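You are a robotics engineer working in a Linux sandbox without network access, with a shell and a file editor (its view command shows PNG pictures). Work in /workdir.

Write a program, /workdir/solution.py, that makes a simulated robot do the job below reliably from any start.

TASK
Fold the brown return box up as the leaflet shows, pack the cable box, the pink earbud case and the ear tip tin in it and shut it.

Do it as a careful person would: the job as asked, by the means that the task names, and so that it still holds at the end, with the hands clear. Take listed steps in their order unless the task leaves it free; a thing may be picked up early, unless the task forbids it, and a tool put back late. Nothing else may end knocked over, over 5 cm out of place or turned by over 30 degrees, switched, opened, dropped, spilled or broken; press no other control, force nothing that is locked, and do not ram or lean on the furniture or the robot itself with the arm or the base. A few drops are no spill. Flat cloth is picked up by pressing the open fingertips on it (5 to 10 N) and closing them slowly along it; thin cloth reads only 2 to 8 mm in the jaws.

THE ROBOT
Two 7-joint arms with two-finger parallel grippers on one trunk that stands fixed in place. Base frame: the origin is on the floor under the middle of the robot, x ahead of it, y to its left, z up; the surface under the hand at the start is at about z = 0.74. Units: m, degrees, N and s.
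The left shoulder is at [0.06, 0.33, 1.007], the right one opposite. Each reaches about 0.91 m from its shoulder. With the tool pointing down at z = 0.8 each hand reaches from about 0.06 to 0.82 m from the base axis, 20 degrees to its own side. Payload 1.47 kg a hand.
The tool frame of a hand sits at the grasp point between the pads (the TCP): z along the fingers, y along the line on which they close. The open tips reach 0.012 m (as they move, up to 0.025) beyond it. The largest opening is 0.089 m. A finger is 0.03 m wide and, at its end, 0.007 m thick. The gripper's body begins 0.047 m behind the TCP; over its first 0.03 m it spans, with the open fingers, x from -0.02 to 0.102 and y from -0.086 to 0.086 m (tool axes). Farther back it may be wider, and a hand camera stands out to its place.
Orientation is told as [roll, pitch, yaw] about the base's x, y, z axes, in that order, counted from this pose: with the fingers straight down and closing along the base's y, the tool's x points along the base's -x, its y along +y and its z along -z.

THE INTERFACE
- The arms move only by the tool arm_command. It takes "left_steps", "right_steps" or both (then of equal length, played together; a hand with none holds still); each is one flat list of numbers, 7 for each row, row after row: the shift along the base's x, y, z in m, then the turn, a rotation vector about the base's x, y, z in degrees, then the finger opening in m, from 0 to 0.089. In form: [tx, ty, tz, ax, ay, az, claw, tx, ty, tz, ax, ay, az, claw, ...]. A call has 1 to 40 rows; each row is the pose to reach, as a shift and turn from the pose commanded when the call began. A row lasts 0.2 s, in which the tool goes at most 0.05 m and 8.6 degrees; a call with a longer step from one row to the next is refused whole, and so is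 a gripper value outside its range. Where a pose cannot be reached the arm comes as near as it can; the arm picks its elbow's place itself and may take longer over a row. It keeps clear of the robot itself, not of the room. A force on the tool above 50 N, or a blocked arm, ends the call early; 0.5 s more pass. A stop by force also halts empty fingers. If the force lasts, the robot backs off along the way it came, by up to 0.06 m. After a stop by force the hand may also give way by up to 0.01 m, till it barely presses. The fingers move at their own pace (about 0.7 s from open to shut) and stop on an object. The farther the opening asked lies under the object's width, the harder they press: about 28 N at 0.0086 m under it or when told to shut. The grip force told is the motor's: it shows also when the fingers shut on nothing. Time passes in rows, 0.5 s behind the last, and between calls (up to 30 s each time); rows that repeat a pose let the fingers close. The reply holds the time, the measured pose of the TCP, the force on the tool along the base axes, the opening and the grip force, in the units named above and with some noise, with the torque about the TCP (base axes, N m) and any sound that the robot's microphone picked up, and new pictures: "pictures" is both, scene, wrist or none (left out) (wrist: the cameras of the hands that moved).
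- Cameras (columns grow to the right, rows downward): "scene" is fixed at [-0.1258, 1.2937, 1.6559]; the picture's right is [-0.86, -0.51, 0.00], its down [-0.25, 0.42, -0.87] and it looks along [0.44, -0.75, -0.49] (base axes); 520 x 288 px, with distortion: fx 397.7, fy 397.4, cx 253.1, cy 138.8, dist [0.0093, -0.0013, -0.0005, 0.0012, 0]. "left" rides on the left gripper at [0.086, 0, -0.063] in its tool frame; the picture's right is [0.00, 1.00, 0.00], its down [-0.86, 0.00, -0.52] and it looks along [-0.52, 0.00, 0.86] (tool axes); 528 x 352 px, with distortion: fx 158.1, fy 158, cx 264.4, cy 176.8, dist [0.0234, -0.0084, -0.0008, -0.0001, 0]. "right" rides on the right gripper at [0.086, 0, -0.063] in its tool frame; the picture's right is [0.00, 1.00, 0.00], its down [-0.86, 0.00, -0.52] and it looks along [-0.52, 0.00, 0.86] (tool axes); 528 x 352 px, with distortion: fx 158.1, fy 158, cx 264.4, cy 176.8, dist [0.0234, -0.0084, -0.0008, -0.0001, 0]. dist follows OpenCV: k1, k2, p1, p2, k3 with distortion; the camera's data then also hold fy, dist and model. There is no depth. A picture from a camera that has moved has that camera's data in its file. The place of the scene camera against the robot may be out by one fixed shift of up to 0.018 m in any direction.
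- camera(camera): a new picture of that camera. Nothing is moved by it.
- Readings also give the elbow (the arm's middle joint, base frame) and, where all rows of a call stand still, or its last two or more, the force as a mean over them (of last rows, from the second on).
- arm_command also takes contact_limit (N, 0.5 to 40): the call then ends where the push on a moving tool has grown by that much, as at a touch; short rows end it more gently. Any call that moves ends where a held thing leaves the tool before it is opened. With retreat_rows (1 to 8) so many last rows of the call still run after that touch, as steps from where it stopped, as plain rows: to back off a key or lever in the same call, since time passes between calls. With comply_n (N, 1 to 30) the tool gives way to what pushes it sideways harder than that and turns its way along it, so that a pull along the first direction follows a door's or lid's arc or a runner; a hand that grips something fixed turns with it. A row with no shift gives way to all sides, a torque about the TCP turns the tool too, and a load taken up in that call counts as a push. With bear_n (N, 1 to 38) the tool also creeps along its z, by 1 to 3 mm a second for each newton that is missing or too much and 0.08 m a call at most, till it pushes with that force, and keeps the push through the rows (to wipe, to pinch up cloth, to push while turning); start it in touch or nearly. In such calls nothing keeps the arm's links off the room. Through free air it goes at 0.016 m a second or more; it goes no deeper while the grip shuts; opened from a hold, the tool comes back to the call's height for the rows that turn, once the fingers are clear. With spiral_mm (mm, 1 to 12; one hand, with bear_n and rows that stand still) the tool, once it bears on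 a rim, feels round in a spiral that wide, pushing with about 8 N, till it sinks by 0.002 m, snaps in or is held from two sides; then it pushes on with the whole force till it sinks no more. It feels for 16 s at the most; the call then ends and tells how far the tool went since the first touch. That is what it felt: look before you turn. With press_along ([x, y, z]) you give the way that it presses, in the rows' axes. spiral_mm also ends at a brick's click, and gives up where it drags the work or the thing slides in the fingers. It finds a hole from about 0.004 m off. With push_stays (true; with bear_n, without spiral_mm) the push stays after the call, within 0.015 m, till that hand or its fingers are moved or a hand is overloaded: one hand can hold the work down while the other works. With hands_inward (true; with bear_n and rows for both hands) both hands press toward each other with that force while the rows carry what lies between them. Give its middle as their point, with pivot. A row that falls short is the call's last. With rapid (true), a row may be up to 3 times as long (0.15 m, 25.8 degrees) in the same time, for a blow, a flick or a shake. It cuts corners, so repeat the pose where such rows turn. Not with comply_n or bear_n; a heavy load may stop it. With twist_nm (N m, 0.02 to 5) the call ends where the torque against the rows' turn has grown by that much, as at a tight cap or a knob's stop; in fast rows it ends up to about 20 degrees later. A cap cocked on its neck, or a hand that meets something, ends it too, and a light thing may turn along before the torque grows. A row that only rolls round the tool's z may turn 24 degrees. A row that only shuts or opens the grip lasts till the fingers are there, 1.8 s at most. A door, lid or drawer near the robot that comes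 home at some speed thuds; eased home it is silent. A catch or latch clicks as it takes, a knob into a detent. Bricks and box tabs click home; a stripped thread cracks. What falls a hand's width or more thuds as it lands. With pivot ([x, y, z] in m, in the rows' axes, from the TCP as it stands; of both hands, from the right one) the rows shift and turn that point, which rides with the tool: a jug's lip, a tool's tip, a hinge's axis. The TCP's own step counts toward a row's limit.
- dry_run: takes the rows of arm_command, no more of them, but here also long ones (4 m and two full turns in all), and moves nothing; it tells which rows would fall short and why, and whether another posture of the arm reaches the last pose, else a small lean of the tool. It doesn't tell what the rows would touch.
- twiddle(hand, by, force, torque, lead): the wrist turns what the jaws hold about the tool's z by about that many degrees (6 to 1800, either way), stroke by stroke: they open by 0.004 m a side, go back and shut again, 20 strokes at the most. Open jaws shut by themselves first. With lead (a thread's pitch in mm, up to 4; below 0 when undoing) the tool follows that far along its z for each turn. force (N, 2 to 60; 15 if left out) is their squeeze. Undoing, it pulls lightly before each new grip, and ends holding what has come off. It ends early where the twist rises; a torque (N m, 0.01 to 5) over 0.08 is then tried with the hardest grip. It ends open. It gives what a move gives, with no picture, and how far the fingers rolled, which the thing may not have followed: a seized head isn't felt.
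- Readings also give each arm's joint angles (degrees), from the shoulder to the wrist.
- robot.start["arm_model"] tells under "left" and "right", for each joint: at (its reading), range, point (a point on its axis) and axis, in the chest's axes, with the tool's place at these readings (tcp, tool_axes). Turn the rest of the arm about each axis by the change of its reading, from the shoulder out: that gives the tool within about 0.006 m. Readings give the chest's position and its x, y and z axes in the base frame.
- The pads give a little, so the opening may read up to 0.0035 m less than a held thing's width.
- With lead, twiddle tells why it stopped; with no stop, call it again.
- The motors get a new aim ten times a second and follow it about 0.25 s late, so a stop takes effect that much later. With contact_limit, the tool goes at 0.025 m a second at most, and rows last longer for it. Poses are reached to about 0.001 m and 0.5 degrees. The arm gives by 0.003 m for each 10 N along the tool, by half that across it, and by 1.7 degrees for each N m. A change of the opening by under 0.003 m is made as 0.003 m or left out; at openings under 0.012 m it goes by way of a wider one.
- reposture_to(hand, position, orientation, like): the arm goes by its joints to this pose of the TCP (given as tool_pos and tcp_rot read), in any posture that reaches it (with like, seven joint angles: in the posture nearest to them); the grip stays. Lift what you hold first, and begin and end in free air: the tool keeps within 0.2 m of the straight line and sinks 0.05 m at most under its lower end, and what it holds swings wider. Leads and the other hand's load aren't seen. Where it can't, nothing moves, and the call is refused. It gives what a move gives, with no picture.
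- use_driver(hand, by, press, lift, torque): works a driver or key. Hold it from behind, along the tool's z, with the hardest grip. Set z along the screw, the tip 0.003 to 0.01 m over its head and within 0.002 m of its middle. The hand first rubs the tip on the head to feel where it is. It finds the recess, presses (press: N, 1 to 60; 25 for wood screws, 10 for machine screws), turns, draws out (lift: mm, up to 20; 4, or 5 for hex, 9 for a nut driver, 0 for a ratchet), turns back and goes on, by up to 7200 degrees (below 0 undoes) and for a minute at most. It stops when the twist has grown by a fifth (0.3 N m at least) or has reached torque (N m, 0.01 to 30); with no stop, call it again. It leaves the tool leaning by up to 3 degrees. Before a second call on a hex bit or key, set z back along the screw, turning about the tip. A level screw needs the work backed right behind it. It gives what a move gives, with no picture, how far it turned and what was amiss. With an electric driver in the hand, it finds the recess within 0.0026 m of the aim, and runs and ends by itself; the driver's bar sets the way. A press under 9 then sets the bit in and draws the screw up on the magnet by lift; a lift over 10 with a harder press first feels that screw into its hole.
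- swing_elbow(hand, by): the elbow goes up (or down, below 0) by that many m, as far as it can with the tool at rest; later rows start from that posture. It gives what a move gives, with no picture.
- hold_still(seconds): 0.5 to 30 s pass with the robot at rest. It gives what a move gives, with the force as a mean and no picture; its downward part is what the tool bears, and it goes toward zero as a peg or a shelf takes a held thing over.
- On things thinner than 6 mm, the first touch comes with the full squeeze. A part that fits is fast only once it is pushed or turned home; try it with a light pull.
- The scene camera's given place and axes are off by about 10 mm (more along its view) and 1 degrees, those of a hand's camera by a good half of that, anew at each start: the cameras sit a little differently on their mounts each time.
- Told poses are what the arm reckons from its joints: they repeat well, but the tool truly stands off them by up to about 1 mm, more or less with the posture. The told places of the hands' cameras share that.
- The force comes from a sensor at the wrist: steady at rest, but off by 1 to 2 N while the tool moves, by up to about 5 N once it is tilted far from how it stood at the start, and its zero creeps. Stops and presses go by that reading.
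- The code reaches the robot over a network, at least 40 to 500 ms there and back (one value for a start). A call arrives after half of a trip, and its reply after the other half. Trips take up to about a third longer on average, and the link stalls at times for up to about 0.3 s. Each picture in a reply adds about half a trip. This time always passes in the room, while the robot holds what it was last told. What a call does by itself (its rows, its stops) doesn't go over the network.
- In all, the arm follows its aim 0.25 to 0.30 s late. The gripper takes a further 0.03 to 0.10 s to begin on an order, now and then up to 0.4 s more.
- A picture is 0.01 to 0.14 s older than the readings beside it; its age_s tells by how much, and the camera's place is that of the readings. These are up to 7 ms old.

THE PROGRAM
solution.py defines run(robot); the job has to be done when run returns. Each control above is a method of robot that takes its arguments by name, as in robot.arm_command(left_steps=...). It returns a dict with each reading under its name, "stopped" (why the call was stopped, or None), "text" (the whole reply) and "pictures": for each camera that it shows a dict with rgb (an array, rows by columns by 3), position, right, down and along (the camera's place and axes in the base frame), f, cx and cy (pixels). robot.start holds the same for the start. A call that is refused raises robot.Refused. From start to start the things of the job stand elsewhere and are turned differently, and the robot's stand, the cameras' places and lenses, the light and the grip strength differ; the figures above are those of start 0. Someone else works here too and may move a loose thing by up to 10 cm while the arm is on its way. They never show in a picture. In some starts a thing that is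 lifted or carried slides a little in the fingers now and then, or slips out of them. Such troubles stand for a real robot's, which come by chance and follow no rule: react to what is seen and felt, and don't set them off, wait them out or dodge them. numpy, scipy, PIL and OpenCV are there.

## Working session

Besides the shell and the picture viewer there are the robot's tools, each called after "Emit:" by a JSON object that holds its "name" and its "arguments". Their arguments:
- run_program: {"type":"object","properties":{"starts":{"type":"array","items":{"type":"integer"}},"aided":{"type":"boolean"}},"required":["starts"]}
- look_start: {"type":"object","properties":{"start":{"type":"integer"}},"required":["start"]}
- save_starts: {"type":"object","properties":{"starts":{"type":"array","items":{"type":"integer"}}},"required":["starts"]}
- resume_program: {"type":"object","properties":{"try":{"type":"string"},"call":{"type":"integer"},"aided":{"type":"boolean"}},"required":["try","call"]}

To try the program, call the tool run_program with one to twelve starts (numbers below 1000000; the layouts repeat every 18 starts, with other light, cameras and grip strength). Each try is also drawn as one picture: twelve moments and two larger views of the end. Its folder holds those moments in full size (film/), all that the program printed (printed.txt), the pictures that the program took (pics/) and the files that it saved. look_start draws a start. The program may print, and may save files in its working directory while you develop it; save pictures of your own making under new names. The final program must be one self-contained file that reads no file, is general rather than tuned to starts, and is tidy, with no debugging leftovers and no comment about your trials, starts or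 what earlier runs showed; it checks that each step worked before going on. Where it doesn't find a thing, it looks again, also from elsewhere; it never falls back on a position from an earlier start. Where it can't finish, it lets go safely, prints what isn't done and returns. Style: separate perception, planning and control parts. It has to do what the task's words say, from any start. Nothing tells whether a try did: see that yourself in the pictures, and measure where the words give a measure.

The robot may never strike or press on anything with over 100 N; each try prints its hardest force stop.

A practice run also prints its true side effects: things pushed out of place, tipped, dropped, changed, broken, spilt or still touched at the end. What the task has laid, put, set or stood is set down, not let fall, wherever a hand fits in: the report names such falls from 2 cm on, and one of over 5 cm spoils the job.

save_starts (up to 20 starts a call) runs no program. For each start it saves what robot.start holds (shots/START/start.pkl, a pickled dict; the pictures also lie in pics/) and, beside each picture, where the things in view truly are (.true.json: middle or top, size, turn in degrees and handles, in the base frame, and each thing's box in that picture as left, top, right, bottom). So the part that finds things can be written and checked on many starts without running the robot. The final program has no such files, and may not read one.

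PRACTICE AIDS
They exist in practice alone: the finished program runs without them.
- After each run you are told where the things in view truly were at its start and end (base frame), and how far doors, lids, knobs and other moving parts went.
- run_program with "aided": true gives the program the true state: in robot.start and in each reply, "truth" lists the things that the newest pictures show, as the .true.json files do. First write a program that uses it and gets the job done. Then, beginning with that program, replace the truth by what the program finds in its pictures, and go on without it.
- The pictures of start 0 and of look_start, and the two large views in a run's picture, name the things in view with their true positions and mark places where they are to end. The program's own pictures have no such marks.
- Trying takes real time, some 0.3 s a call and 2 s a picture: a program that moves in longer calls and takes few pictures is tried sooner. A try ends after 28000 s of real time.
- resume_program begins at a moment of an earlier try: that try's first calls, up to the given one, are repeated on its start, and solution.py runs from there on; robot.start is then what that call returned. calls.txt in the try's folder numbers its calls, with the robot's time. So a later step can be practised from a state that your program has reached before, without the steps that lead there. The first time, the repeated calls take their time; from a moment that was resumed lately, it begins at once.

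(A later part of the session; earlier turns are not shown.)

```bash
cd /workdir && cat src/a_geometry.py; cat src/z_debug.py
```

```text
"""Fold the return box as the leaflet shows, pack three things in it and shut it.

Lengths are in mm and angles in degrees.  Places are in the base axes with z = 0 on the desk,
or in the box's own axes: u from the front wall to the lid, v to the left of that, z up.
The file has five parts: geometry, perception, planning, control and the job itself.
"""
import re
from dataclasses import dataclass, field, replace
from functools import partial

import cv2
import numpy as np
from scipy.optimize import least_squares
from scipy.spatial import cKDTree
from scipy.spatial.transform import Rotation


# ======================================================================================
# Geometry: poses, the hands, the box and the things to pack
# ======================================================================================

DESK = np.array([0.0, 0.0, 740.0])
X, Y, Z = np.eye(3)
FINGERS_DOWN = np.diag([-1.0, 1.0, -1.0])
HANDS = ("left", "right")
SIGN = {"left": 1, "right": -1}
OTHER = {"left": "right", "right": "left"}
WIDE = 89.0


class Trouble(Exception):
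    """A step did not work."""


def sin(angle):
    return np.sin(np.radians(angle))


def cos(angle):
    return np.cos(np.radians(angle))


def wrap(angle, middle=0.0, period=360.0):
    return (angle - middle + period / 2) % period - period / 2 + middle


def unit(vector):
    return np.asarray(vector, float) / np.linalg.norm(vector)


def spin(axis, angle):
    return Rotation.from_rotvec(unit(axis) * angle, degrees=True).as_matrix()


def angle_between(first, second):
    return np.degrees(Rotation.from_matrix(second @ first.T).magnitude())


def facing(yaw, lean=0.0, toward=X):
    """Tool axes at this yaw, with the top of the tool leaning toward a level direction."""
    return spin(np.cross(Z, toward), lean) @ spin(Z, yaw) @ FINGERS_DOWN


def finger_reach(opening):
    """How far the fingertips stand beyond the TCP."""
    return np.sqrt(55.0 ** 2 - (opening / 2 - 9.0) ** 2) - 30.04


@dataclass(frozen=True)
class Pose:
    """Place of the TCP, axes of the tool and opening of the fingers."""
    p: np.ndarray
    axes: np.ndarray
    opening: float

    def __add__(self, shift):
        return replace(self, p=self.p + shift)

    def __sub__(self, shift):
        return replace(self, p=self.p - shift)

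    def opened(self, opening):
        return replace(self, opening=opening)

    def turned(self, rotation, about):
        return Pose(about + rotation @ (self.p - about), rotation @ self.axes, self.opening)

    def toward(self, goal, share):
        turn = Rotation.from_matrix(goal.axes @ self.axes.T).as_rotvec() * share
        return Pose(self.p + (goal.p - self.p) * share,
                    Rotation.from_rotvec(turn).as_matrix() @ self.axes,
                    self.opening + (goal.opening - self.opening) * share)

    def yaw(self):
        """The turn about the upright that is left once the lean is taken out."""
        m = self.axes @ FINGERS_DOWN
        return np.degrees(np.arctan2(m[1, 0] - m[0, 1], m[0, 0] + m[1, 1]))


def tips_at(point, axes, opening=0.0, x=0.0, y=0.0):
    """The pose that puts the spot (x, y) of the plane of the fingertips at a point."""
    return Pose(np.asarray(point, float) - axes @ [x, y, finger_reach(opening)], axes, opening)


def pad_at(point, side, axes, opening):
    """The pose that puts the tip of the pad of the finger on that side at a point."""
    return tips_at(point, axes, opening, y=np.sign(axes[:, 1] @ side) * opening / 2)


def shoulder(hand):
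    return np.array([60.0, 330.0 * SIGN[hand], 1007.0]) - DESK


def wrist(pose):
    return pose.p - 246.0 * pose.axes[:, 2]


def hand_balls(pose, camera=True):
    """Balls (x, y, z, radius) that cover a hand."""
    half, tip = pose.opening / 2, finger_reach(pose.opening)
    elbow_y, elbow_z = (np.interp(pose.opening, [0, 44, WIDE], row) for row in ([41, 61, 76], [-44, -56, -75]))
    balls = [(4, 0, -165, 45), (0, 0, -210, 50), (-40, 0, -90, 26)]
    for side in (1, -1):
        balls += [(x, side * (half + 6), tip - back, 9) for x in (-7, 7) for back in (7, 20, 33)]
        balls += [(0, side * (half + 10), tip - 46, 14), (0, side * (half + 22), tip - 64, 15),
                  (0, side * elbow_y, elbow_z, 15), (0, side * 27, -72, 30), (0, side * 22, -118, 36)]
    if camera:
        balls += [(90, 0, -82, 27), (55, 0, -100, 20)]
    balls = np.array(balls, float)
    return np.c_[pose.p + balls[:, :3] @ pose.axes.T, balls[:, 3]]


CARD = 3.0


def _mirrored(half):
    return half + [(u, -v) for u, v in reversed(half)]


def _panels():
    """name: (parent, point on the hinge, way from the hinge to the free edge, flat outline)"""
    panels = {
        "floor": (None, (0, 0), X, _mirrored([(-61.5, 91.5), (61.6, 91.5)])),
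        "front wall": ("floor", (-61.5, 0), -X, _mirrored([(-61.5, 93), (-111.5, 93)])),
        "wall top": ("front wall", (-111.5, 0), -X, _mirrored([(-111.5, 89), (-118.4, 89)])),
        "inner wall": ("wall top", (-118.4, 0), -X, _mirrored([(-118.4, 88.7), (-164.8, 86)])),
        "back wall": ("floor", (61.6, 0), X, _mirrored([(61.6, 91.5), (111.6, 91.5)])),
        "lid": ("back wall", (111.6, 0), X, _mirrored([(111.6, 86.9), (224.6, 86.9)])),
        "flap": ("lid", (224.6, 0), X, _mirrored([(224.6, 82.5), (267.8, 71.3)])),
    }
    wing = [(119.3, 86.9), (120.9, 94.8), (127, 103.8), (135.9, 112), (148.7, 120.5),
            (166, 129.3), (203.3, 129.3), (219.8, 86.9)]
    ear = [(58.3, 94.7), (116.6, 94.7), (116.6, 129.7), (96.8, 139.7), (58.3, 139.7)]
    side = [(-58.3, 91.5), (58.3, 91.5), (58.3, 141.8), (-58.3, 141.8)]
    tab = [(-164.8, 35), (-167.7, 37), (-167.7, 66), (-164.8, 68)]
    for name, s in SIGN.items():
        panels[f"{name} tab"] = ("inner wall", (-164.8, 0), -X, [(u, s * v) for u, v in tab])
        panels[f"{name} wing"] = ("lid", (187, s * 86.9), s * Y, [(u, s * v) for u, v in wing])
        panels[f"{name} side"] = ("floor", (0, s * 91.5), s * Y, [(u, s * v) for u, v in side])
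        for end, e in (("front", -1), ("back", 1)):
            panels[f"{name} {end} ear"] = (f"{name} side", (e * 58.3, 0), e * X,
                                           [(e * u, s * v) for u, v in ear])
    return panels


PANELS = _panels()
BACK_HINGE = np.array([61.6, 0.0, CARD / 2])


@dataclass(frozen=True)
class Box:
    """Where the box lies and how far its panels are folded.

    The fold named "tipped" is the angle by which the tray is tipped back while the lid lies still."""
    x: float
    y: float
    yaw: float
    folds: dict = field(default_factory=dict)

    @property
    def origin(self):
        return np.array([self.x, self.y, 0.0])

    @property
    def axes(self):
        c, s = cos(self.yaw), sin(self.yaw)
        return np.array([[c, -s, 0], [s, c, 0], [0, 0, 1.0]])

    def point(self, local):
        return self.origin + np.asarray(local, float) @ self.axes.T

    def local(self, point):
        return (np.asarray(point, float) - self.origin) @ self.axes

    def pose(self, local):
        return Pose(self.point(local.p), self.axes @ local.axes, local.opening)

    def fold(self, name):
        return self.folds.get(name, 0.0)

    def folded(self, folds):
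        return replace(self, folds={**self.folds, **folds})

    def moved(self, dx, dy, turn=0.0):
        return replace(self, x=self.x + dx, y=self.y + dy, yaw=self.yaw + turn)

    def offset(self, other):
        """How far apart the two are, at the worse end of the blank."""
        ends = [[-165, 0, 0], [225, 0, 0]]
        return np.linalg.norm(self.point(ends) - other.point(ends), axis=1).max()

    def faces(self):
        """name: the corners of that panel's two faces, shaped (2, corners, 3)"""
        rotation = spin(Y, self.fold("tipped"))
        frames = {None: (self.axes @ rotation, self.point(BACK_HINGE - rotation @ BACK_HINGE))}
        faces = {}
        for name, (parent, hinge, way, outline) in PANELS.items():
            axes, origin = frames[parent]
            angle = self.fold(name) + (self.fold("tipped") if name == "back wall" else 0)
            if angle:
                rotation = spin(np.cross(way, Z), angle)
                pivot = np.array([*hinge, CARD / 2])
                axes, origin = axes @ rotation, origin + axes @ (pivot - rotation @ pivot)
            frames[name] = axes, origin
            corners = np.array([[(u, v, z) for u, v in outline] for z in (0.0, CARD)])
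            faces[name] = origin + corners @ axes.T
        return faces


@dataclass(frozen=True)
class Thing:
    """A thing to pack: its size, how round its corners are and where it lies."""
    name: str
    length: float
    width: float
    height: float
    corner: float
    x: float = 0.0
    y: float = 0.0
    yaw: float = 0.0

    @property
    def foot(self):
        return np.array([self.x, self.y, 0.0])

    @property
    def round(self):
        return self.length == self.width

    def at(self, x, y, yaw):
        return replace(self, x=x, y=y, yaw=yaw)

    def hull(self):
        """Points on the surface, enough to give the outline from any side."""
        around = np.arange(7.5, 360, 15)
        ring = np.c_[cos(around), sin(around), 0 * around]
        core = np.sign(ring) * [self.length / 2 - self.corner, self.width / 2 - self.corner, 0]
        bevel = 1.0 if self.round else self.height / 4
        levels = [(0, bevel), (bevel, 0), (self.height - bevel, 0), (self.height, bevel)]
        points = np.vstack([core + ring * max(self.corner - inset, 0) + z * Z for z, inset in levels])
        return self.foot + points @ spin(Z, self.yaw).T


CABLE_BOX = Thing("cable box", 56, 40, 18, 0)
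EARBUD_CASE = Thing("earbud case", 58, 44, 23, 15)
TIN = Thing("ear tip tin", 39, 39, 17, 19.5)
THINGS = (EARBUD_CASE, TIN, CABLE_BOX)


# ---------------- debugging wrapper (not part of the final program) ----------------
import builtins, inspect, pickle, os, time, traceback
def print(*a):
    with open('out.txt','a') as f: builtins.print(*a,file=f)
SHORT={'left side':'LS','right side':'RS','left front ear':'LF','right front ear':'RF','left back ear':'LB','right back ear':'RB','front wall':'FW','wall top':'WT','inner wall':'IW','back wall':'BW','lid':'LID','left wing':'LW','right wing':'RW','flap':'FL','tipped':'TIP'}
TN={'left wing':'left lid wing','right wing':'right lid wing','flap':'lid flap'}
TT={'earbud case':'pink earbud case','ear tip tin':'ear tip tin','cable box':'cable box'}
def fm(x): return '('+','.join(str(int(round(a))) for a in x)+')'
class Spy:
    def __init__(s,robot,n0=0): s.r=robot; s.n=n0; s.truth={}; s.seen={}; s.Refused=robot.Refused; s.start=robot.start; s.note(robot.start); s.pics=False; s.t=0
    def note(s,r):
        T=r.get('truth')
        if T: s.truth.update({t['name']:t for t in (T['things'] if isinstance(T,dict) else T)})
        s.t=r.get('time_s',getattr(s,'t',0))
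    def __getattr__(s,k):
        def f(**kw):
            if k=='arm_command' and s.pics: kw['pictures']='wrist'
            r=getattr(s.r,k)(**kw); s.n+=1; s.note(r); return r
        return f
    def angles(s):
        now={v:s.truth['brown return box '+TN.get(k,k)]['now'] for k,v in SHORT.items() if 'brown return box '+TN.get(k,k) in s.truth}
        new={v:a for v,a in now.items() if abs(a-s.seen.get(v,0))>1.4}; s.seen.update(new)
        return ' '.join(f'{v}={a:.0f}' for v,a in new.items())
    def err(s,box):
        b=s.truth.get('brown return box')
        if not b: return ''
        f=box.faces()['floor'].mean((0,1)); e=(f-(np.array(b['centre'])*1000-DESK))@box.axes
        return f" err{fm([e[0],e[1],wrap(box.yaw-b['yaw']-90)])}"
def run(robot):
    import glob
    st=None; FIRST=0
    if robot.start['time_s']>1:
        def dist(f):
            s=pickle.load(open(f,'rb')); return round(sum(np.linalg.norm(s['aim'][h][0]-(np.array(robot.start[h+'_tool_pos'])*1000-DESK)) for h in HANDS)/3+abs(s.get('t',robot.start['time_s']+1)-robot.start['time_s'])),-os.path.getmtime(f)
        f=min(glob.glob('/workdir/runs/*/state_[0-9][0-9].pkl'),key=dist); st=pickle.load(open(f,'rb')); FIRST=int(f[-6:-4]); print('resumed',f[14:],dist(f)[0])
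    spy=Spy(robot,st['call'] if st else 0); job=Job(spy); J={'step':''}
    if st:
        job.box=Box(*st['box']); job.site=Box(*st['site']); job.free=st['free']; job.holding=st['holding']
        job.desk=DeskMap.__new__(DeskMap); job.desk.__dict__.update(st['desk']); job.things={k:Thing(*v) for k,v in st['things'].items()}
        job.arms.mounts.update(st['mounts']); job.arms.aim={h:Pose(*v) for h,v in st['aim'].items()}; job.arms.adrift=st['adrift']; job.packed=st.get('packed',set())
    def state():
        t=lambda o:tuple(getattr(o,k) for k in o.__dataclass_fields__)
        return dict(box=t(job.box),site=t(job.site),free=job.free,holding=job.holding,desk=job.desk.__dict__,things={k:t(v) for k,v in job.things.items()},mounts=job.arms.mounts,aim={h:t(v) for h,v in job.arms.aim.items()},adrift=job.arms.adrift,packed=job.packed,call=spy.n,t=spy.t)
    L0=Job.__init__.__code__.co_firstlineno-41
    def who():
        for f in inspect.stack(0)[2:]:
            if f.function not in ('go','go_both','move','_send','send','squeeze','fly','go_home','<genexpr>'): return f'{f.function}:{f.lineno-L0}' if f.lineno>L0 else f.function
    send0=Arms._send
    def send(self,rows,options):
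        w=who()
        if any(k in w for k in FINE) and len(rows)>3 and 'bear_n' not in options:
            for k in range(0,len(rows),3):
                stopped=send1(self,rows[k:k+3],options,w,True)
                if stopped: break
            return stopped
        return send1(self,rows,options,w)
    def send1(self,rows,options,w,fine=False):
        spy.pics=any(k in J['step'] for k in PICS) and not w.startswith('travel')
        stopped=send0(self,rows,options); o=''; B=job.box.axes if job.box else np.eye(3)
        for h,g in rows[-1].items():
            p=self.pose(h); e=(p.p-g.p)@B; F=self.force(h)@B; x=''
            if fine: x+=f' at{fm(job.box.local(p.p+p.axes[:,2]*finger_reach(p.opening)))}'
            if abs(e).max()>1.9: x+=f' e{fm(e)}'
            if abs(F).max()>3.4: x+=f' F{fm(F)}'
            if abs(p.opening-g.opening)>1.9: x+=f' w{p.opening:.1f}'
            j=self.reply[h+'_joint angles']
            if max(abs(j[2]),abs(j[4]))>100 or abs(j[0])>130 or abs(j[6])>165: x+=f' J{fm(j)}'
            if x: o+=' '+h[0].upper()+x
        ex=[l[:150] for l in self.reply['text'].split('\n') if re.search('heard|out of reach|stopped in',l) and 'as much as was asked' not in l]
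        a=spy.angles() if spy.pics else ''
        if not ex and not a and (w.startswith('set_down') or w.startswith('feel_desk') or w.startswith('carry_box') and 'F(' not in o and 'e(' not in o): return stopped
        if o or ex or a or stopped: print(f'  #{spy.n} {w}{o}', a, *ex, 'touch' if stopped and not ex else '')
        return stopped
    Arms._send=send
    look0=Arms.view; views=[]
    def view(self,hand,picture):
        v=look0(self,hand,picture); pickle.dump(dict(pic={**picture,'rgb':np.asarray(picture['rgb'])},hand=hand,balls=v.balls,mounts=self.mounts,box=job.box and (job.box.x,job.box.y,job.box.yaw,job.box.folds),truth=spy.truth,step=J['step']),open(f'view_{spy.n:03d}_{hand}.pkl','wb')); return v
    Arms.view=view
    loc0=locate_box
    def loc(view,box,doubts,**k):
        b,q=loc0(view,box,doubts,**k); L=sorted({n for c in doubts for n in c[0]})
        print(f'  #{spy.n} see {view.hand[0].upper()} q{q:.2f} mv{box.offset(b):.1f}{spy.err(b)}',' '.join(f'{SHORT[n].lower()}={b.fold(n):.0f}' for n in L),'|',spy.angles()); return b,q
    globals()['locate_box']=loc
    find0=find_thing
    def find(views,thing,*a):
        f=find0(views,thing,*a); t=spy.truth.get(TT[thing.name]); w=[x.function for x in inspect.stack(0)[1:4] if x.function not in('sight','<dictcomp>','<listcomp>')][0]
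        if w!='note_things' or (f and np.linalg.norm(f.foot-thing.foot)>12):
            print(f'  #{spy.n} {w} {thing.name}',f and fm([f.x,f.y,f.yaw]),('err'+fm([f.x-t['centre'][0]*1000,f.y-t['centre'][1]*1000,wrap(f.yaw-t['yaw'],0,180)*(not f.round)])) if f and t else '')
        return f
    globals()['find_thing']=find
    for nm in ('feel_desk','set_down'):
        def mk(f0,nm=nm):
            def f(self,*a,**k): r=f0(self,*a,**k); print(f'  #{spy.n} {nm} {r:.1f}'); return r
            return f
        setattr(Arms,nm,mk(getattr(Arms,nm)))
    uw0=Arms.unwind
    def uw(self,h,p):
        j=self.reply[h+'_joint angles']; t=spy.t; uw0(self,h,p)
        if job.box: print(f'  #{spy.n} unwind {h} {fm(j)} -> {fm(self.reply[h+"_joint angles"])} {spy.t-t:.0f}s')
    Arms.unwind=uw
    sc0=View.stray_card
    def sc(self,b): r=sc0(self,b); print(f'  stray {r:.3f}'); return r
    View.stray_card=sc
    steps=job.steps(); c0=time.process_time()
    try:
        for i,(name,step) in enumerate(steps):
            if i<FIRST: continue
            if i>LAST: break
            J['step']=name; print(f'[{i}] {name} call {spy.n} t={spy.t:.0f} cpu={time.process_time()-c0:.0f}', job.box and fm([job.box.x,job.box.y,job.box.yaw]),*[fm(job.arms.reply[h+'_joint angles'][0:5:2]) for h in HANDS])
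            if job.box: pickle.dump(state(),open(f'state_{i:02d}.pkl','wb'))
            if not job.attempt(name,step,TRIES): print('FAILED',name); break
        else: job.withdraw(); print(f'DONE t={spy.t:.0f}'); spy.camera(camera='scene'); print(spy.angles())
        if job.box: pickle.dump(state(),open(f'state_end.pkl','wb'))
    except Exception: print(traceback.format_exc())
```

```bash
cd /workdir && cat src/c_planning.py
```

```text
# ======================================================================================
# Planning: ways for the hands, and places for the box and the things
# ======================================================================================

def hover(u, v, yaw, height=150.0, opening=WIDE):
    return tips_at([u, v, height], facing(yaw), opening)


def home(hand, *busy):
    """A place to wait, well to the hand's own side of some values of y."""
    return hover(430, SIGN[hand] * np.clip(max(SIGN[hand] * y for y in busy) + 290, 200, 460), 180, 180)


def stretch(hand, pose):
    return np.linalg.norm(wrist(pose) - shoulder(hand))


def within_reach(hand, poses):
    return all(stretch(hand, pose) < 690 and wrist(pose)[0] > 250 for pose in poses)


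def hand_yaw(hand, pose):
    """The yaw, counted within the range that the last joint of this arm covers."""
    return wrap(pose.yaw(), 150 * SIGN[hand])


def transit(hand, start, goal, height):
    """Up to a height, across, and down, turning the way that the wrist allows."""
    yaws = np.array([hand_yaw(hand, pose) for pose in (start, goal)])
    leans = np.array([Rotation.from_matrix(pose.axes @ facing(yaw).T).as_rotvec()
                      for pose, yaw in zip((start, goal), yaws)])
    first, last = (pose + max(height - pose.p[2], 0) * Z for pose in (start, goal))
    path = [first]
    for share in np.linspace(0, 1, int(np.ptp(yaws) // 23) + 2)[1:]:
        blend = np.array([1 - share, share])
        axes = Rotation.from_rotvec(blend @ leans).as_matrix() @ facing(blend @ yaws)
        path.append(replace(first.toward(last, share), axes=axes))
    return path + [goal]


def cut_into_rows(paths, pace, turn):
    """Paths of one or two hands, played together, in steps no longer than pace and turn."""
    count = max(len(path) for path in paths.values())
    paths = {hand: path + path[-1:] * (count - len(path)) for hand, path in paths.items()}
    rows = []
    for k in range(count - 1):
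        legs = {hand: path[k:k + 2] for hand, path in paths.items()}
        parts = max(max(np.linalg.norm(b.p - a.p) / pace, angle_between(a.axes, b.axes) / turn,
                        abs(b.opening - a.opening) / 30) for a, b in legs.values())
        for share in np.linspace(0, 1, max(int(np.ceil(parts - 1e-6)), 1) + 1)[1:]:
            rows.append({hand: a.toward(b, share) for hand, (a, b) in legs.items()})
    return rows


def outward(hand, point):
    """The level way from the shoulder to a point, and how far that is."""
    offset = (point - shoulder(hand)) * [1, 1, 0]
    return unit(offset), np.linalg.norm(offset)


def give(hand, box, point):
    """How far the fingertips give at a point of the box, in mm per N and the box's axes."""
    way, distance = outward(hand, box.point(point))
    way = way @ box.axes
    return (np.diag([0.7, 0.7, np.interp(distance, [300, 600], [0.37, 0.72])])
            + 0.28 * (np.outer(way, Z) + np.outer(Z, way)))


def holder(u, v, yaw, lean, toward):
    """Shut fingers that stand on the card and lean away from the other hand."""
    axes = facing(yaw, lean, toward)
    return tips_at([u, v, CARD + 0.3 + abs(axes[2, :2]) @ [15, 7]], axes)


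def side_holder(hand, box):
    """Where this hand holds the blank down while the other one raises a side."""
    s = SIGN[hand]
    pose = holder(0, 40 * s, 180 + 45 * s, 20, cos(60) * X + sin(60) * s * Y)
    if within_reach(hand, [box.pose(pose)]):
        return pose
    own_end = np.sign(s * sin(box.yaw))
    return holder(50 * own_end, 20 * s, -90 * s, 38, own_end * X)


def end_holder(hand):
    """Where this hand holds the floor down while the other one works at the other end."""
    return holder(-35 * SIGN[hand], 0, -90, 30, -SIGN[hand] * X)


LID_HOLDER = holder(133, 0, -90, 24, -X)


def way_down(hold, box):
    """To just above a holder's pose; if the lid stands up, on the arc that takes it down along."""
    if box.fold("back wall") < 10:
        return [hold + 22 * Z]
    return [hold + 66 * ((cos(angle) - 1) * X + sin(angle) * Z) for angle in (65, 50, 35, 20, 8)]


@dataclass(frozen=True)
class Crease:
    """A panel that lies flat on the desk, and the ways of the finger that folds it up.

    The pad of one finger presses on the panel's cut edge and curls it up.  That leaves the
    edge in the air, so the finger gets under it and folds the panel over.  With a slant the hand
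    leans along the crease as it comes over, away from the other hand."""
    hinge: np.ndarray
    way: np.ndarray
    length: float
    yaw: float
    slant: float = 0.0

    OPENING = 44.0
    LEAN = 5.6
    PUSH = 10.5

    def pad(self, radius, angle, lean, opening=OPENING, rise=0.0):
        slant = self.slant * np.clip((angle - 60) / 60, 0, 1)
        point = self.hinge + radius * (cos(angle) * self.way + sin(angle) * Z) + (rise + 15 * sin(slant)) * Z
        return pad_at(point, self.way, spin(Y, slant) @ facing(self.yaw, lean, self.way), opening)

    def shifted(self, shift):
        return replace(self, hinge=self.hinge + shift)

    def at_edge(self, gap):
        return self.pad(self.length + gap, 0, self.LEAN)

    def curl(self, compliance, top):
        """Follow the edge on its arc, aiming so far past it that the pad keeps its hold."""
        path = []
        for angle in np.arange(0, top + 1, 5):
            along = cos(angle) * self.way + sin(angle) * Z
            across = sin(angle) * self.way - cos(angle) * Z
            force = self.PUSH * along + 2.9 * min(1, angle / 14) * across
            lead = compliance @ force * [1, 1, min(1, 0.3 + angle / 5)]
            path.append(self.pad(self.length - 0.3, angle, self.LEAN + angle / 5) - lead)
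        return path

    def let_go(self):
        return [self.pad(self.length - 3, 30, 14), self.pad(self.length + 4, 22, 18),
                self.pad(self.length + 8, 0, 22, rise=3)]

    def hook(self):
        return [self.pad(self.length - 5, 0, 22, rise=3)] + [self.pad(self.length - 6, a, 22) for a in (15, 30, 45)]

    def fold_over(self, top, lean):
        """On to an angle well past the one wanted, since the card springs back."""
        return [self.pad(self.length - 9, angle, np.interp(angle, [60, top], [22, lean]),
                         np.interp(angle, [60, 0.9 * top], [self.OPENING, 22]),
                         np.interp(angle, [60, 130, 170], [0, 1.5, 4]))
                for angle in np.linspace(60, top, 8)]

    def leave(self, top, lean, spread):
        """Back and away.  With `spread` the other finger leaves the panel leaning outward a little."""
        back = self.fold_over(top, lean)[-2:2:-1] + [self.pad(self.length - 6, 80, 20, 40)]
        back.append(self.pad(self.length - 6, 45, 20, 29) if spread else self.pad(self.length, 60, 20, 50))
        return back + [self.pad(self.length + 8, 45, 20, 60), self.pad(self.length + 8, 45, 20, 60, 60)]


SIDES = {name: Crease(91.5 * s * Y, s * Y, 50.3, 180) for name, s in SIGN.items()}
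WINGS = {name: Crease(187 * X + 86.9 * s * Y, s * Y, 42.4, 180, slant=14) for name, s in SIGN.items()}
FLAP = Crease(224.6 * X, X, 43.2, -90)
INNER_WALL = Crease(-111.5 * X, -X, 53.3, -90)


def side_grip(lean, opening):
    """The jaws astride the raised right side, leaning outward with it."""
    axes = facing(180, lean, -Y)
    return tips_at(SIDES["right"].hinge + CARD / 2 * Z - 24 * axes[:, 2], axes, 4).opened(opening)


def ear_sweep(side, end):
    """Shut fingers swing an ear (end: -1 front, 1 back) from outside the box far into it.

    They lean so that only their tips touch: a push higher up would tilt the side and jam the ear."""
    axes = facing(-90, 20, end * X)

    def peg(angle, radius=42.0):
        clear = CARD / 2 + 7 * abs(sin(angle)) + 15 * abs(cos(angle))
        out, inward = radius * cos(angle) + clear * sin(angle), radius * sin(angle) - clear * cos(angle)
        return tips_at([end * (58.3 + out), SIGN[side] * (93 - inward), np.interp(angle, [60, 100], [9, 12])], axes)

    start = tips_at([end * 88, SIGN[side] * 172, 9], axes)
    sweep = [start + 65 * Z, start] + [peg(angle) for angle in range(-40, 161, 20)]
    return sweep, [peg(140), peg(120), peg(100), peg(80), peg(70), peg(70) + 65 * Z]


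def side_nudge(side):
    """Shut fingers push a side from outside until it stands upright."""
    return [tips_at([-20, SIGN[side] * (v + 15), z], facing(-90))
            for v, z in ((125, 75), (125, 36), (100, 36), (89.5, 36))]


def front_wall_lift(crease):
    """From under the curled edge of the inner wall until the front wall stands, and away."""
    wall = replace(crease, hinge=crease.hinge + 50 * X)
    hook = [wall.pad(111, 2, 22, WIDE)] + [wall.pad(r, a, 22, WIDE) for r, a in ((98.5, 2), (98, 10), (97, 20))]
    lift = ((96, 32, 22, 89), (94, 45, 22, 89), (85, 52, 22, 70), (70, 55, 22, 55), (52, 60, 22, 50),
            (43, 75, 18, 50), (42, 90, 10, 50))
    away = ((43, 70, 15, 60), (55, 45, 22, 80), (70, 35, 22, 89), (70, 35, 22, 89, 75))
    return hook, [wall.pad(*row) for row in lift], [wall.pad(*row) for row in away]


def inner_wall_roll(bent):
    """Push the walls up and over, then wipe the inner wall down close to its creases.

    A wall that is `bent` already is pushed low down, with the other finger out of its way."""
    def finger(side, u, z, lean, opening):
        return pad_at([u, 0, z], side * X, facing(-90, lean, -X), opening)

    if bent:
        over = [finger(-1, u, z, 22, WIDE) for u, z in ((-135, 100), (-135, 24), (-108, 30), (-85, 38), (-66, 43))]
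    else:
        over = [finger(1, *row) for row in (
            (-158, 120, 35, 0), (-158, 58, 35, 0), (-120, 60, 35, 0), (-95, 72, 32, 0), (-75, 82, 28, 0),
            (-55, 85, 24, 0), (-42, 83, 22, 0), (-36, 78, 22, 20), (-38, 68, 22, 50))]
    down = [finger(1, u, z, lean, (u + 63.5 + slack) / cos(lean)) for u, z, lean, slack in (
        (-40, 54, 22, 6), (-40, 47, 20, 0), (-40, 38, 16, 0), (-38, 27, 10, 0), (-36.3, 16, 4, 0))]
    return over[:2], over[2:] + down


def wall_pinch(opening, height):
    """One pad stays against the front wall while the other closes on the inner wall."""
    return pad_at([-63.5, 0, height], -X, facing(-90), max(opening, 9)).opened(opening)


def wall_grip(height, tipped, opening):
    """The jaws astride the finished front wall, with the tray tipped about its back crease."""
    return tips_at([-58.4, 0, height], facing(-90), 9).opened(opening).turned(spin(Y, tipped), BACK_HINGE)


def lid_pusher(u, z, lean=33.0, opening=60.0):
    """The right hand, with the outer corner of its leading fingertip at (u, z)."""
    return pad_at([u + 6.3 * cos(lean), 0, z - 6.3 * sin(lean)], -X, facing(-90, lean, X), opening)


def under_lid(angle):
    """The back of that finger under the far edge of the open lid."""
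    return lid_pusher(63.6 + 163 * cos(angle), 163 * sin(angle) - np.interp(angle, [36, 45, 85], [20, 22, 34]))


def on_lid(gape, lean=33.0):
    """That fingertip on the lid, while the other finger keeps the back wall from giving way."""
    off = max(0, 6.3 * sin(lean - gape))
    u, z = 61.6 - 76 * cos(gape) + off * sin(gape), 51.5 + 76 * sin(gape) + off * cos(gape)
    return lid_pusher(u, z, lean, 86 if gape > 20 else min(86, (64 - u) / cos(lean) - 6.3))


def front_pusher(u, z, lean=33.0, x=-15.0):
    """The shut left hand, with the upper edge of its fingertips at (u, z)."""
    return tips_at([u, 0, z], facing(0, lean, -X), x=x)


def on_flap(gape, fold, radius=33.0):
    return front_pusher(61.6 - 113 * cos(gape) - radius * cos(fold - gape),
                        51.5 + 113 * sin(gape) - radius * sin(fold - gape))


def areas(box, rectangles):
    """Outlines on the desk of rectangles (from u, to u, half width) about the box's middle line."""
    return [box.point([(u, v, 0) for u in (low, high) for v in (-half, half)]) for low, high, half in rectangles]


BLANK = ((-170, -116, 92), (-120, 222, 145), (222, 272, 86))
SIDE_WORK = ((-25, 25, 185),)
SITE_WORK = ((-170, 120, 145), (-212, -160, 25), (-110, 110, 192), (60, 280, 135), (162, 212, 172),
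             (260, 310, 25))


def choose_site(desk):
    """Where to fold the box: crosswise, front wall to the left, in reach of both hands."""
    x = max(desk.front + 165, 475)

    def cost(y):
        site = Box(x, y, -90)
        left_end = desk.room(site.point([(-170, -95, 0), (-170, 95, 0), (-212, 0, 0)])).min()
        flap_edge = desk.room(site.point([(274, 0, 0)]))[0]
        return abs(y - 20) + 10 * max(25 - left_end, 0) + 5 * max(14 - flap_edge, 0)

    return Box(x, min(np.arange(-50, 75, 5.0), key=cost), -90)


def choose_side_place(box, site):
    """Where to raise the left side: where the blank lies, if the hands can do it there."""
    crease = SIDES["left"]
    work = [box.pose(pose) for pose in crease.let_go() + crease.fold_over(165, 12)]
    return box if within_reach("left", work) else site.moved(-15, 0, 30)


def box_way(start, goal):
    """Places of the box on its way; it keeps off whatever stands behind its two ends."""
    def far_end(box):
        return np.vstack(areas(box, BLANK))[:, 0].max()

    limit = max(far_end(start), far_end(goal))
    shift = np.array([goal.x - start.x, goal.y - start.y, wrap(goal.yaw - start.yaw)])
    places = [start.moved(*shift * [1 - (1 - share) ** 2, 1 - (1 - share) ** 2, share])
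              for share in np.linspace(0, 1, 21)]
    return [place.moved(min(limit - far_end(place), 0), 0) for place in places]


def nearest_place(places, grip, hand_pose):
    """The place of a carried box that agrees best with where the hand is."""
    return min(places, key=lambda place: np.linalg.norm(place.pose(grip).p - hand_pose.p)
               + 2 * angle_between(place.pose(grip).axes, hand_pose.axes))


def keep_free(box, site, sides_done):
    """How far each cell of the desk lies from where the blank or a finger has yet to go."""
    outlines = areas(site, SITE_WORK)
    stops = [box, site]
    if not sides_done:
        stops.insert(1, choose_side_place(box, site))
        outlines += areas(stops[0], SIDE_WORK) + areas(stops[1], SIDE_WORK)
    for start, goal in zip(stops, stops[1:]):
        outlines += [outline for place in box_way(start, goal) for outline in areas(place, BLANK)]
    return DESK_GRID.distance(DESK_GRID.cover(outlines))


def nearer_hand(point):
    return "left" if point[1] > 0 else "right"


def choose_parking(thing, others, desk, free):
    """The nearest spot on the bare desk at which a thing is out of the way."""
    points, hand = DESK_GRID.points, nearer_hand(thing.foot)
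    radius = np.linalg.norm(thing.hull() - thing.foot, axis=1).max()
    distance = np.linalg.norm(points - shoulder(hand) * [1, 1, 0], axis=-1)
    shortfalls = [radius + 12 - free, radius + 32 - desk.to_unsafe, distance - 660, 300 - distance,
                  290 - points[..., 0]]
    shortfalls += [85 - np.linalg.norm(points - other.foot, axis=-1) for other in others]
    cost = np.linalg.norm(points - thing.foot, axis=-1) + 60 * sum(np.maximum(s, 0) for s in shortfalls)
    cost += 2 * np.maximum(90 - desk.to_clutter, 0)
    return points[np.unravel_index(cost.argmin(), cost.shape)]


class Obstacles:
    """The raised panels of the box, some of the things, and what else stands on the desk."""

    def __init__(self, desk, box, things):
        points = [thing.hull() for thing in things]
        for face in box.faces().values():
            rim = np.linspace(face[0], np.roll(face[0], 1, axis=0), 14).reshape(-1, 3)
            points.append(np.linspace(rim, rim.mean(0), 6).reshape(-1, 3))
        points = np.vstack(points + [[(0, 0, 999)]])
        self.desk, self.tree = desk, cKDTree(points[points[:, 2] > 2 * CARD])

    def gap(self, poses):
        """How near a hand in these poses comes to the box and the things."""
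        balls = np.vstack([hand_balls(pose) for pose in poses])
        return (self.tree.query(balls[:, :3])[0] - balls[:, 3]).min()

    def merit(self, poses):
        """The higher, the farther a hand in these poses stays from all of it."""
        balls = np.vstack([hand_balls(pose) for pose in poses])
        room = (self.desk.room(balls[:, :3]) + 0.45 * balls[:, 2] - 1.1 * balls[:, 3]).min()
        return min(self.gap(poses), 12) + min(room, 40) / 2


def wrist_strain(hand, pose):
    return abs(hand_yaw(hand, pose) - 160 * SIGN[hand])


def grip_on(foot, yaw, span, opening):
    """The jaws across a thing that stands at foot."""
    return tips_at(foot + 5.5 * Z, facing(yaw), span).opened(opening)


def choose_grip(hand, thing, span, obstacles):
    """The open jaws across a thing, turned so that they have most room."""
    turns = range(0, 360, 30) if thing.round else (0, 180) if span == thing.width else (90, 270)
    grips = [grip_on(thing.foot, thing.yaw + turn, span, span + play) for turn in turns for play in (22, 10)]
    return max(grips, key=lambda grip: obstacles.merit([grip, grip + 40 * Z]) - wrist_strain(hand, grip) / 30
               + (grip.opening - span) / 2 * (obstacles.gap([grip]) > 2))


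CARRY_HEIGHT = 32.0
# For each thing: its place in the tray (u, v), and whether the jaws shut along u or along v.
PACKING = {CABLE_BOX.name: (4, 54, "u"), EARBUD_CASE.name: (4, -3, "v"), TIN.name: (2, -54, "u")}


def packing_span(thing):
    return thing.length if PACKING[thing.name][2] == "u" else thing.width


def lies_packed(thing, box):
    """Whether a thing lies in the tray and leaves room for the wings and the flap."""
    u, v, _ = box.local(thing.hull()).T
    return u.min() > -45 and u.max() < 58 and abs(v).max() < 81


def can_grip(thing, span, obstacles):
    return obstacles.gap([choose_grip(nearer_hand(thing.foot), thing, span, obstacles)]) > -2


def way_into_tray(hand, thing, grip, box, obstacles):
    """Low over the desk and round the raised lid, then over the rim to the thing's place.

    Gives the way and the pose in which the thing stands on the tray's floor."""
    span, (slot_u, slot_v, along) = packing_span(thing), PACKING[thing.name]
    slots = [box.pose(grip_on(np.array([slot_u, slot_v, CARD]), yaw, span, grip.opening))
             for yaw in ((90, -90) if along == "u" else (0, 180))]
    u, v, _ = box.local(thing.foot)
    routes = [[(u, v), (np.clip(u, -110, 0), np.clip(v, -140, 140))]]
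    if abs(u) < 60 and abs(v) < 90:
        routes = [[(u, v)]]
    elif u > 20:
        routes = [[(u, v), (u, side * lane), (50, side * lane), (10, side * 140)]
                  for side in (1, -1) for lane in (160, 180, 200, 220)]

    def way(route, slot, turn_at):
        stops = [replace(grip if k <= turn_at else slot, p=box.point([*spot, grip.p[2] + CARRY_HEIGHT]))
                 for k, spot in enumerate(route)]
        turn = transit(hand, stops[turn_at], replace(stops[turn_at], axes=slot.axes), 0)
        over = slot + 58 * Z
        return stops[:turn_at] + turn + stops[turn_at + 1:] + [replace(over, p=np.r_[stops[-1].p[:2], over.p[2]]), over]

    def merit(option):
        path, slot = option
        poses = [row[hand] for row in cut_into_rows({hand: path}, 30, 30)]
        overhang = max(obstacles.desk.front + 35 - min(pose.p[0] for pose in poses), 0)
        overreach = max(max(stretch(hand, pose) for pose in poses) - 675, 0)
        return (obstacles.merit(poses) - overhang / 4 - overreach - len(poses) / 4
                - wrist_strain(hand, slot) / 30)

    return max(((way(route, slot, turn_at), slot) for route in routes for slot in slots
                for turn_at in {0, len(route) - 1}), key=merit)
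```

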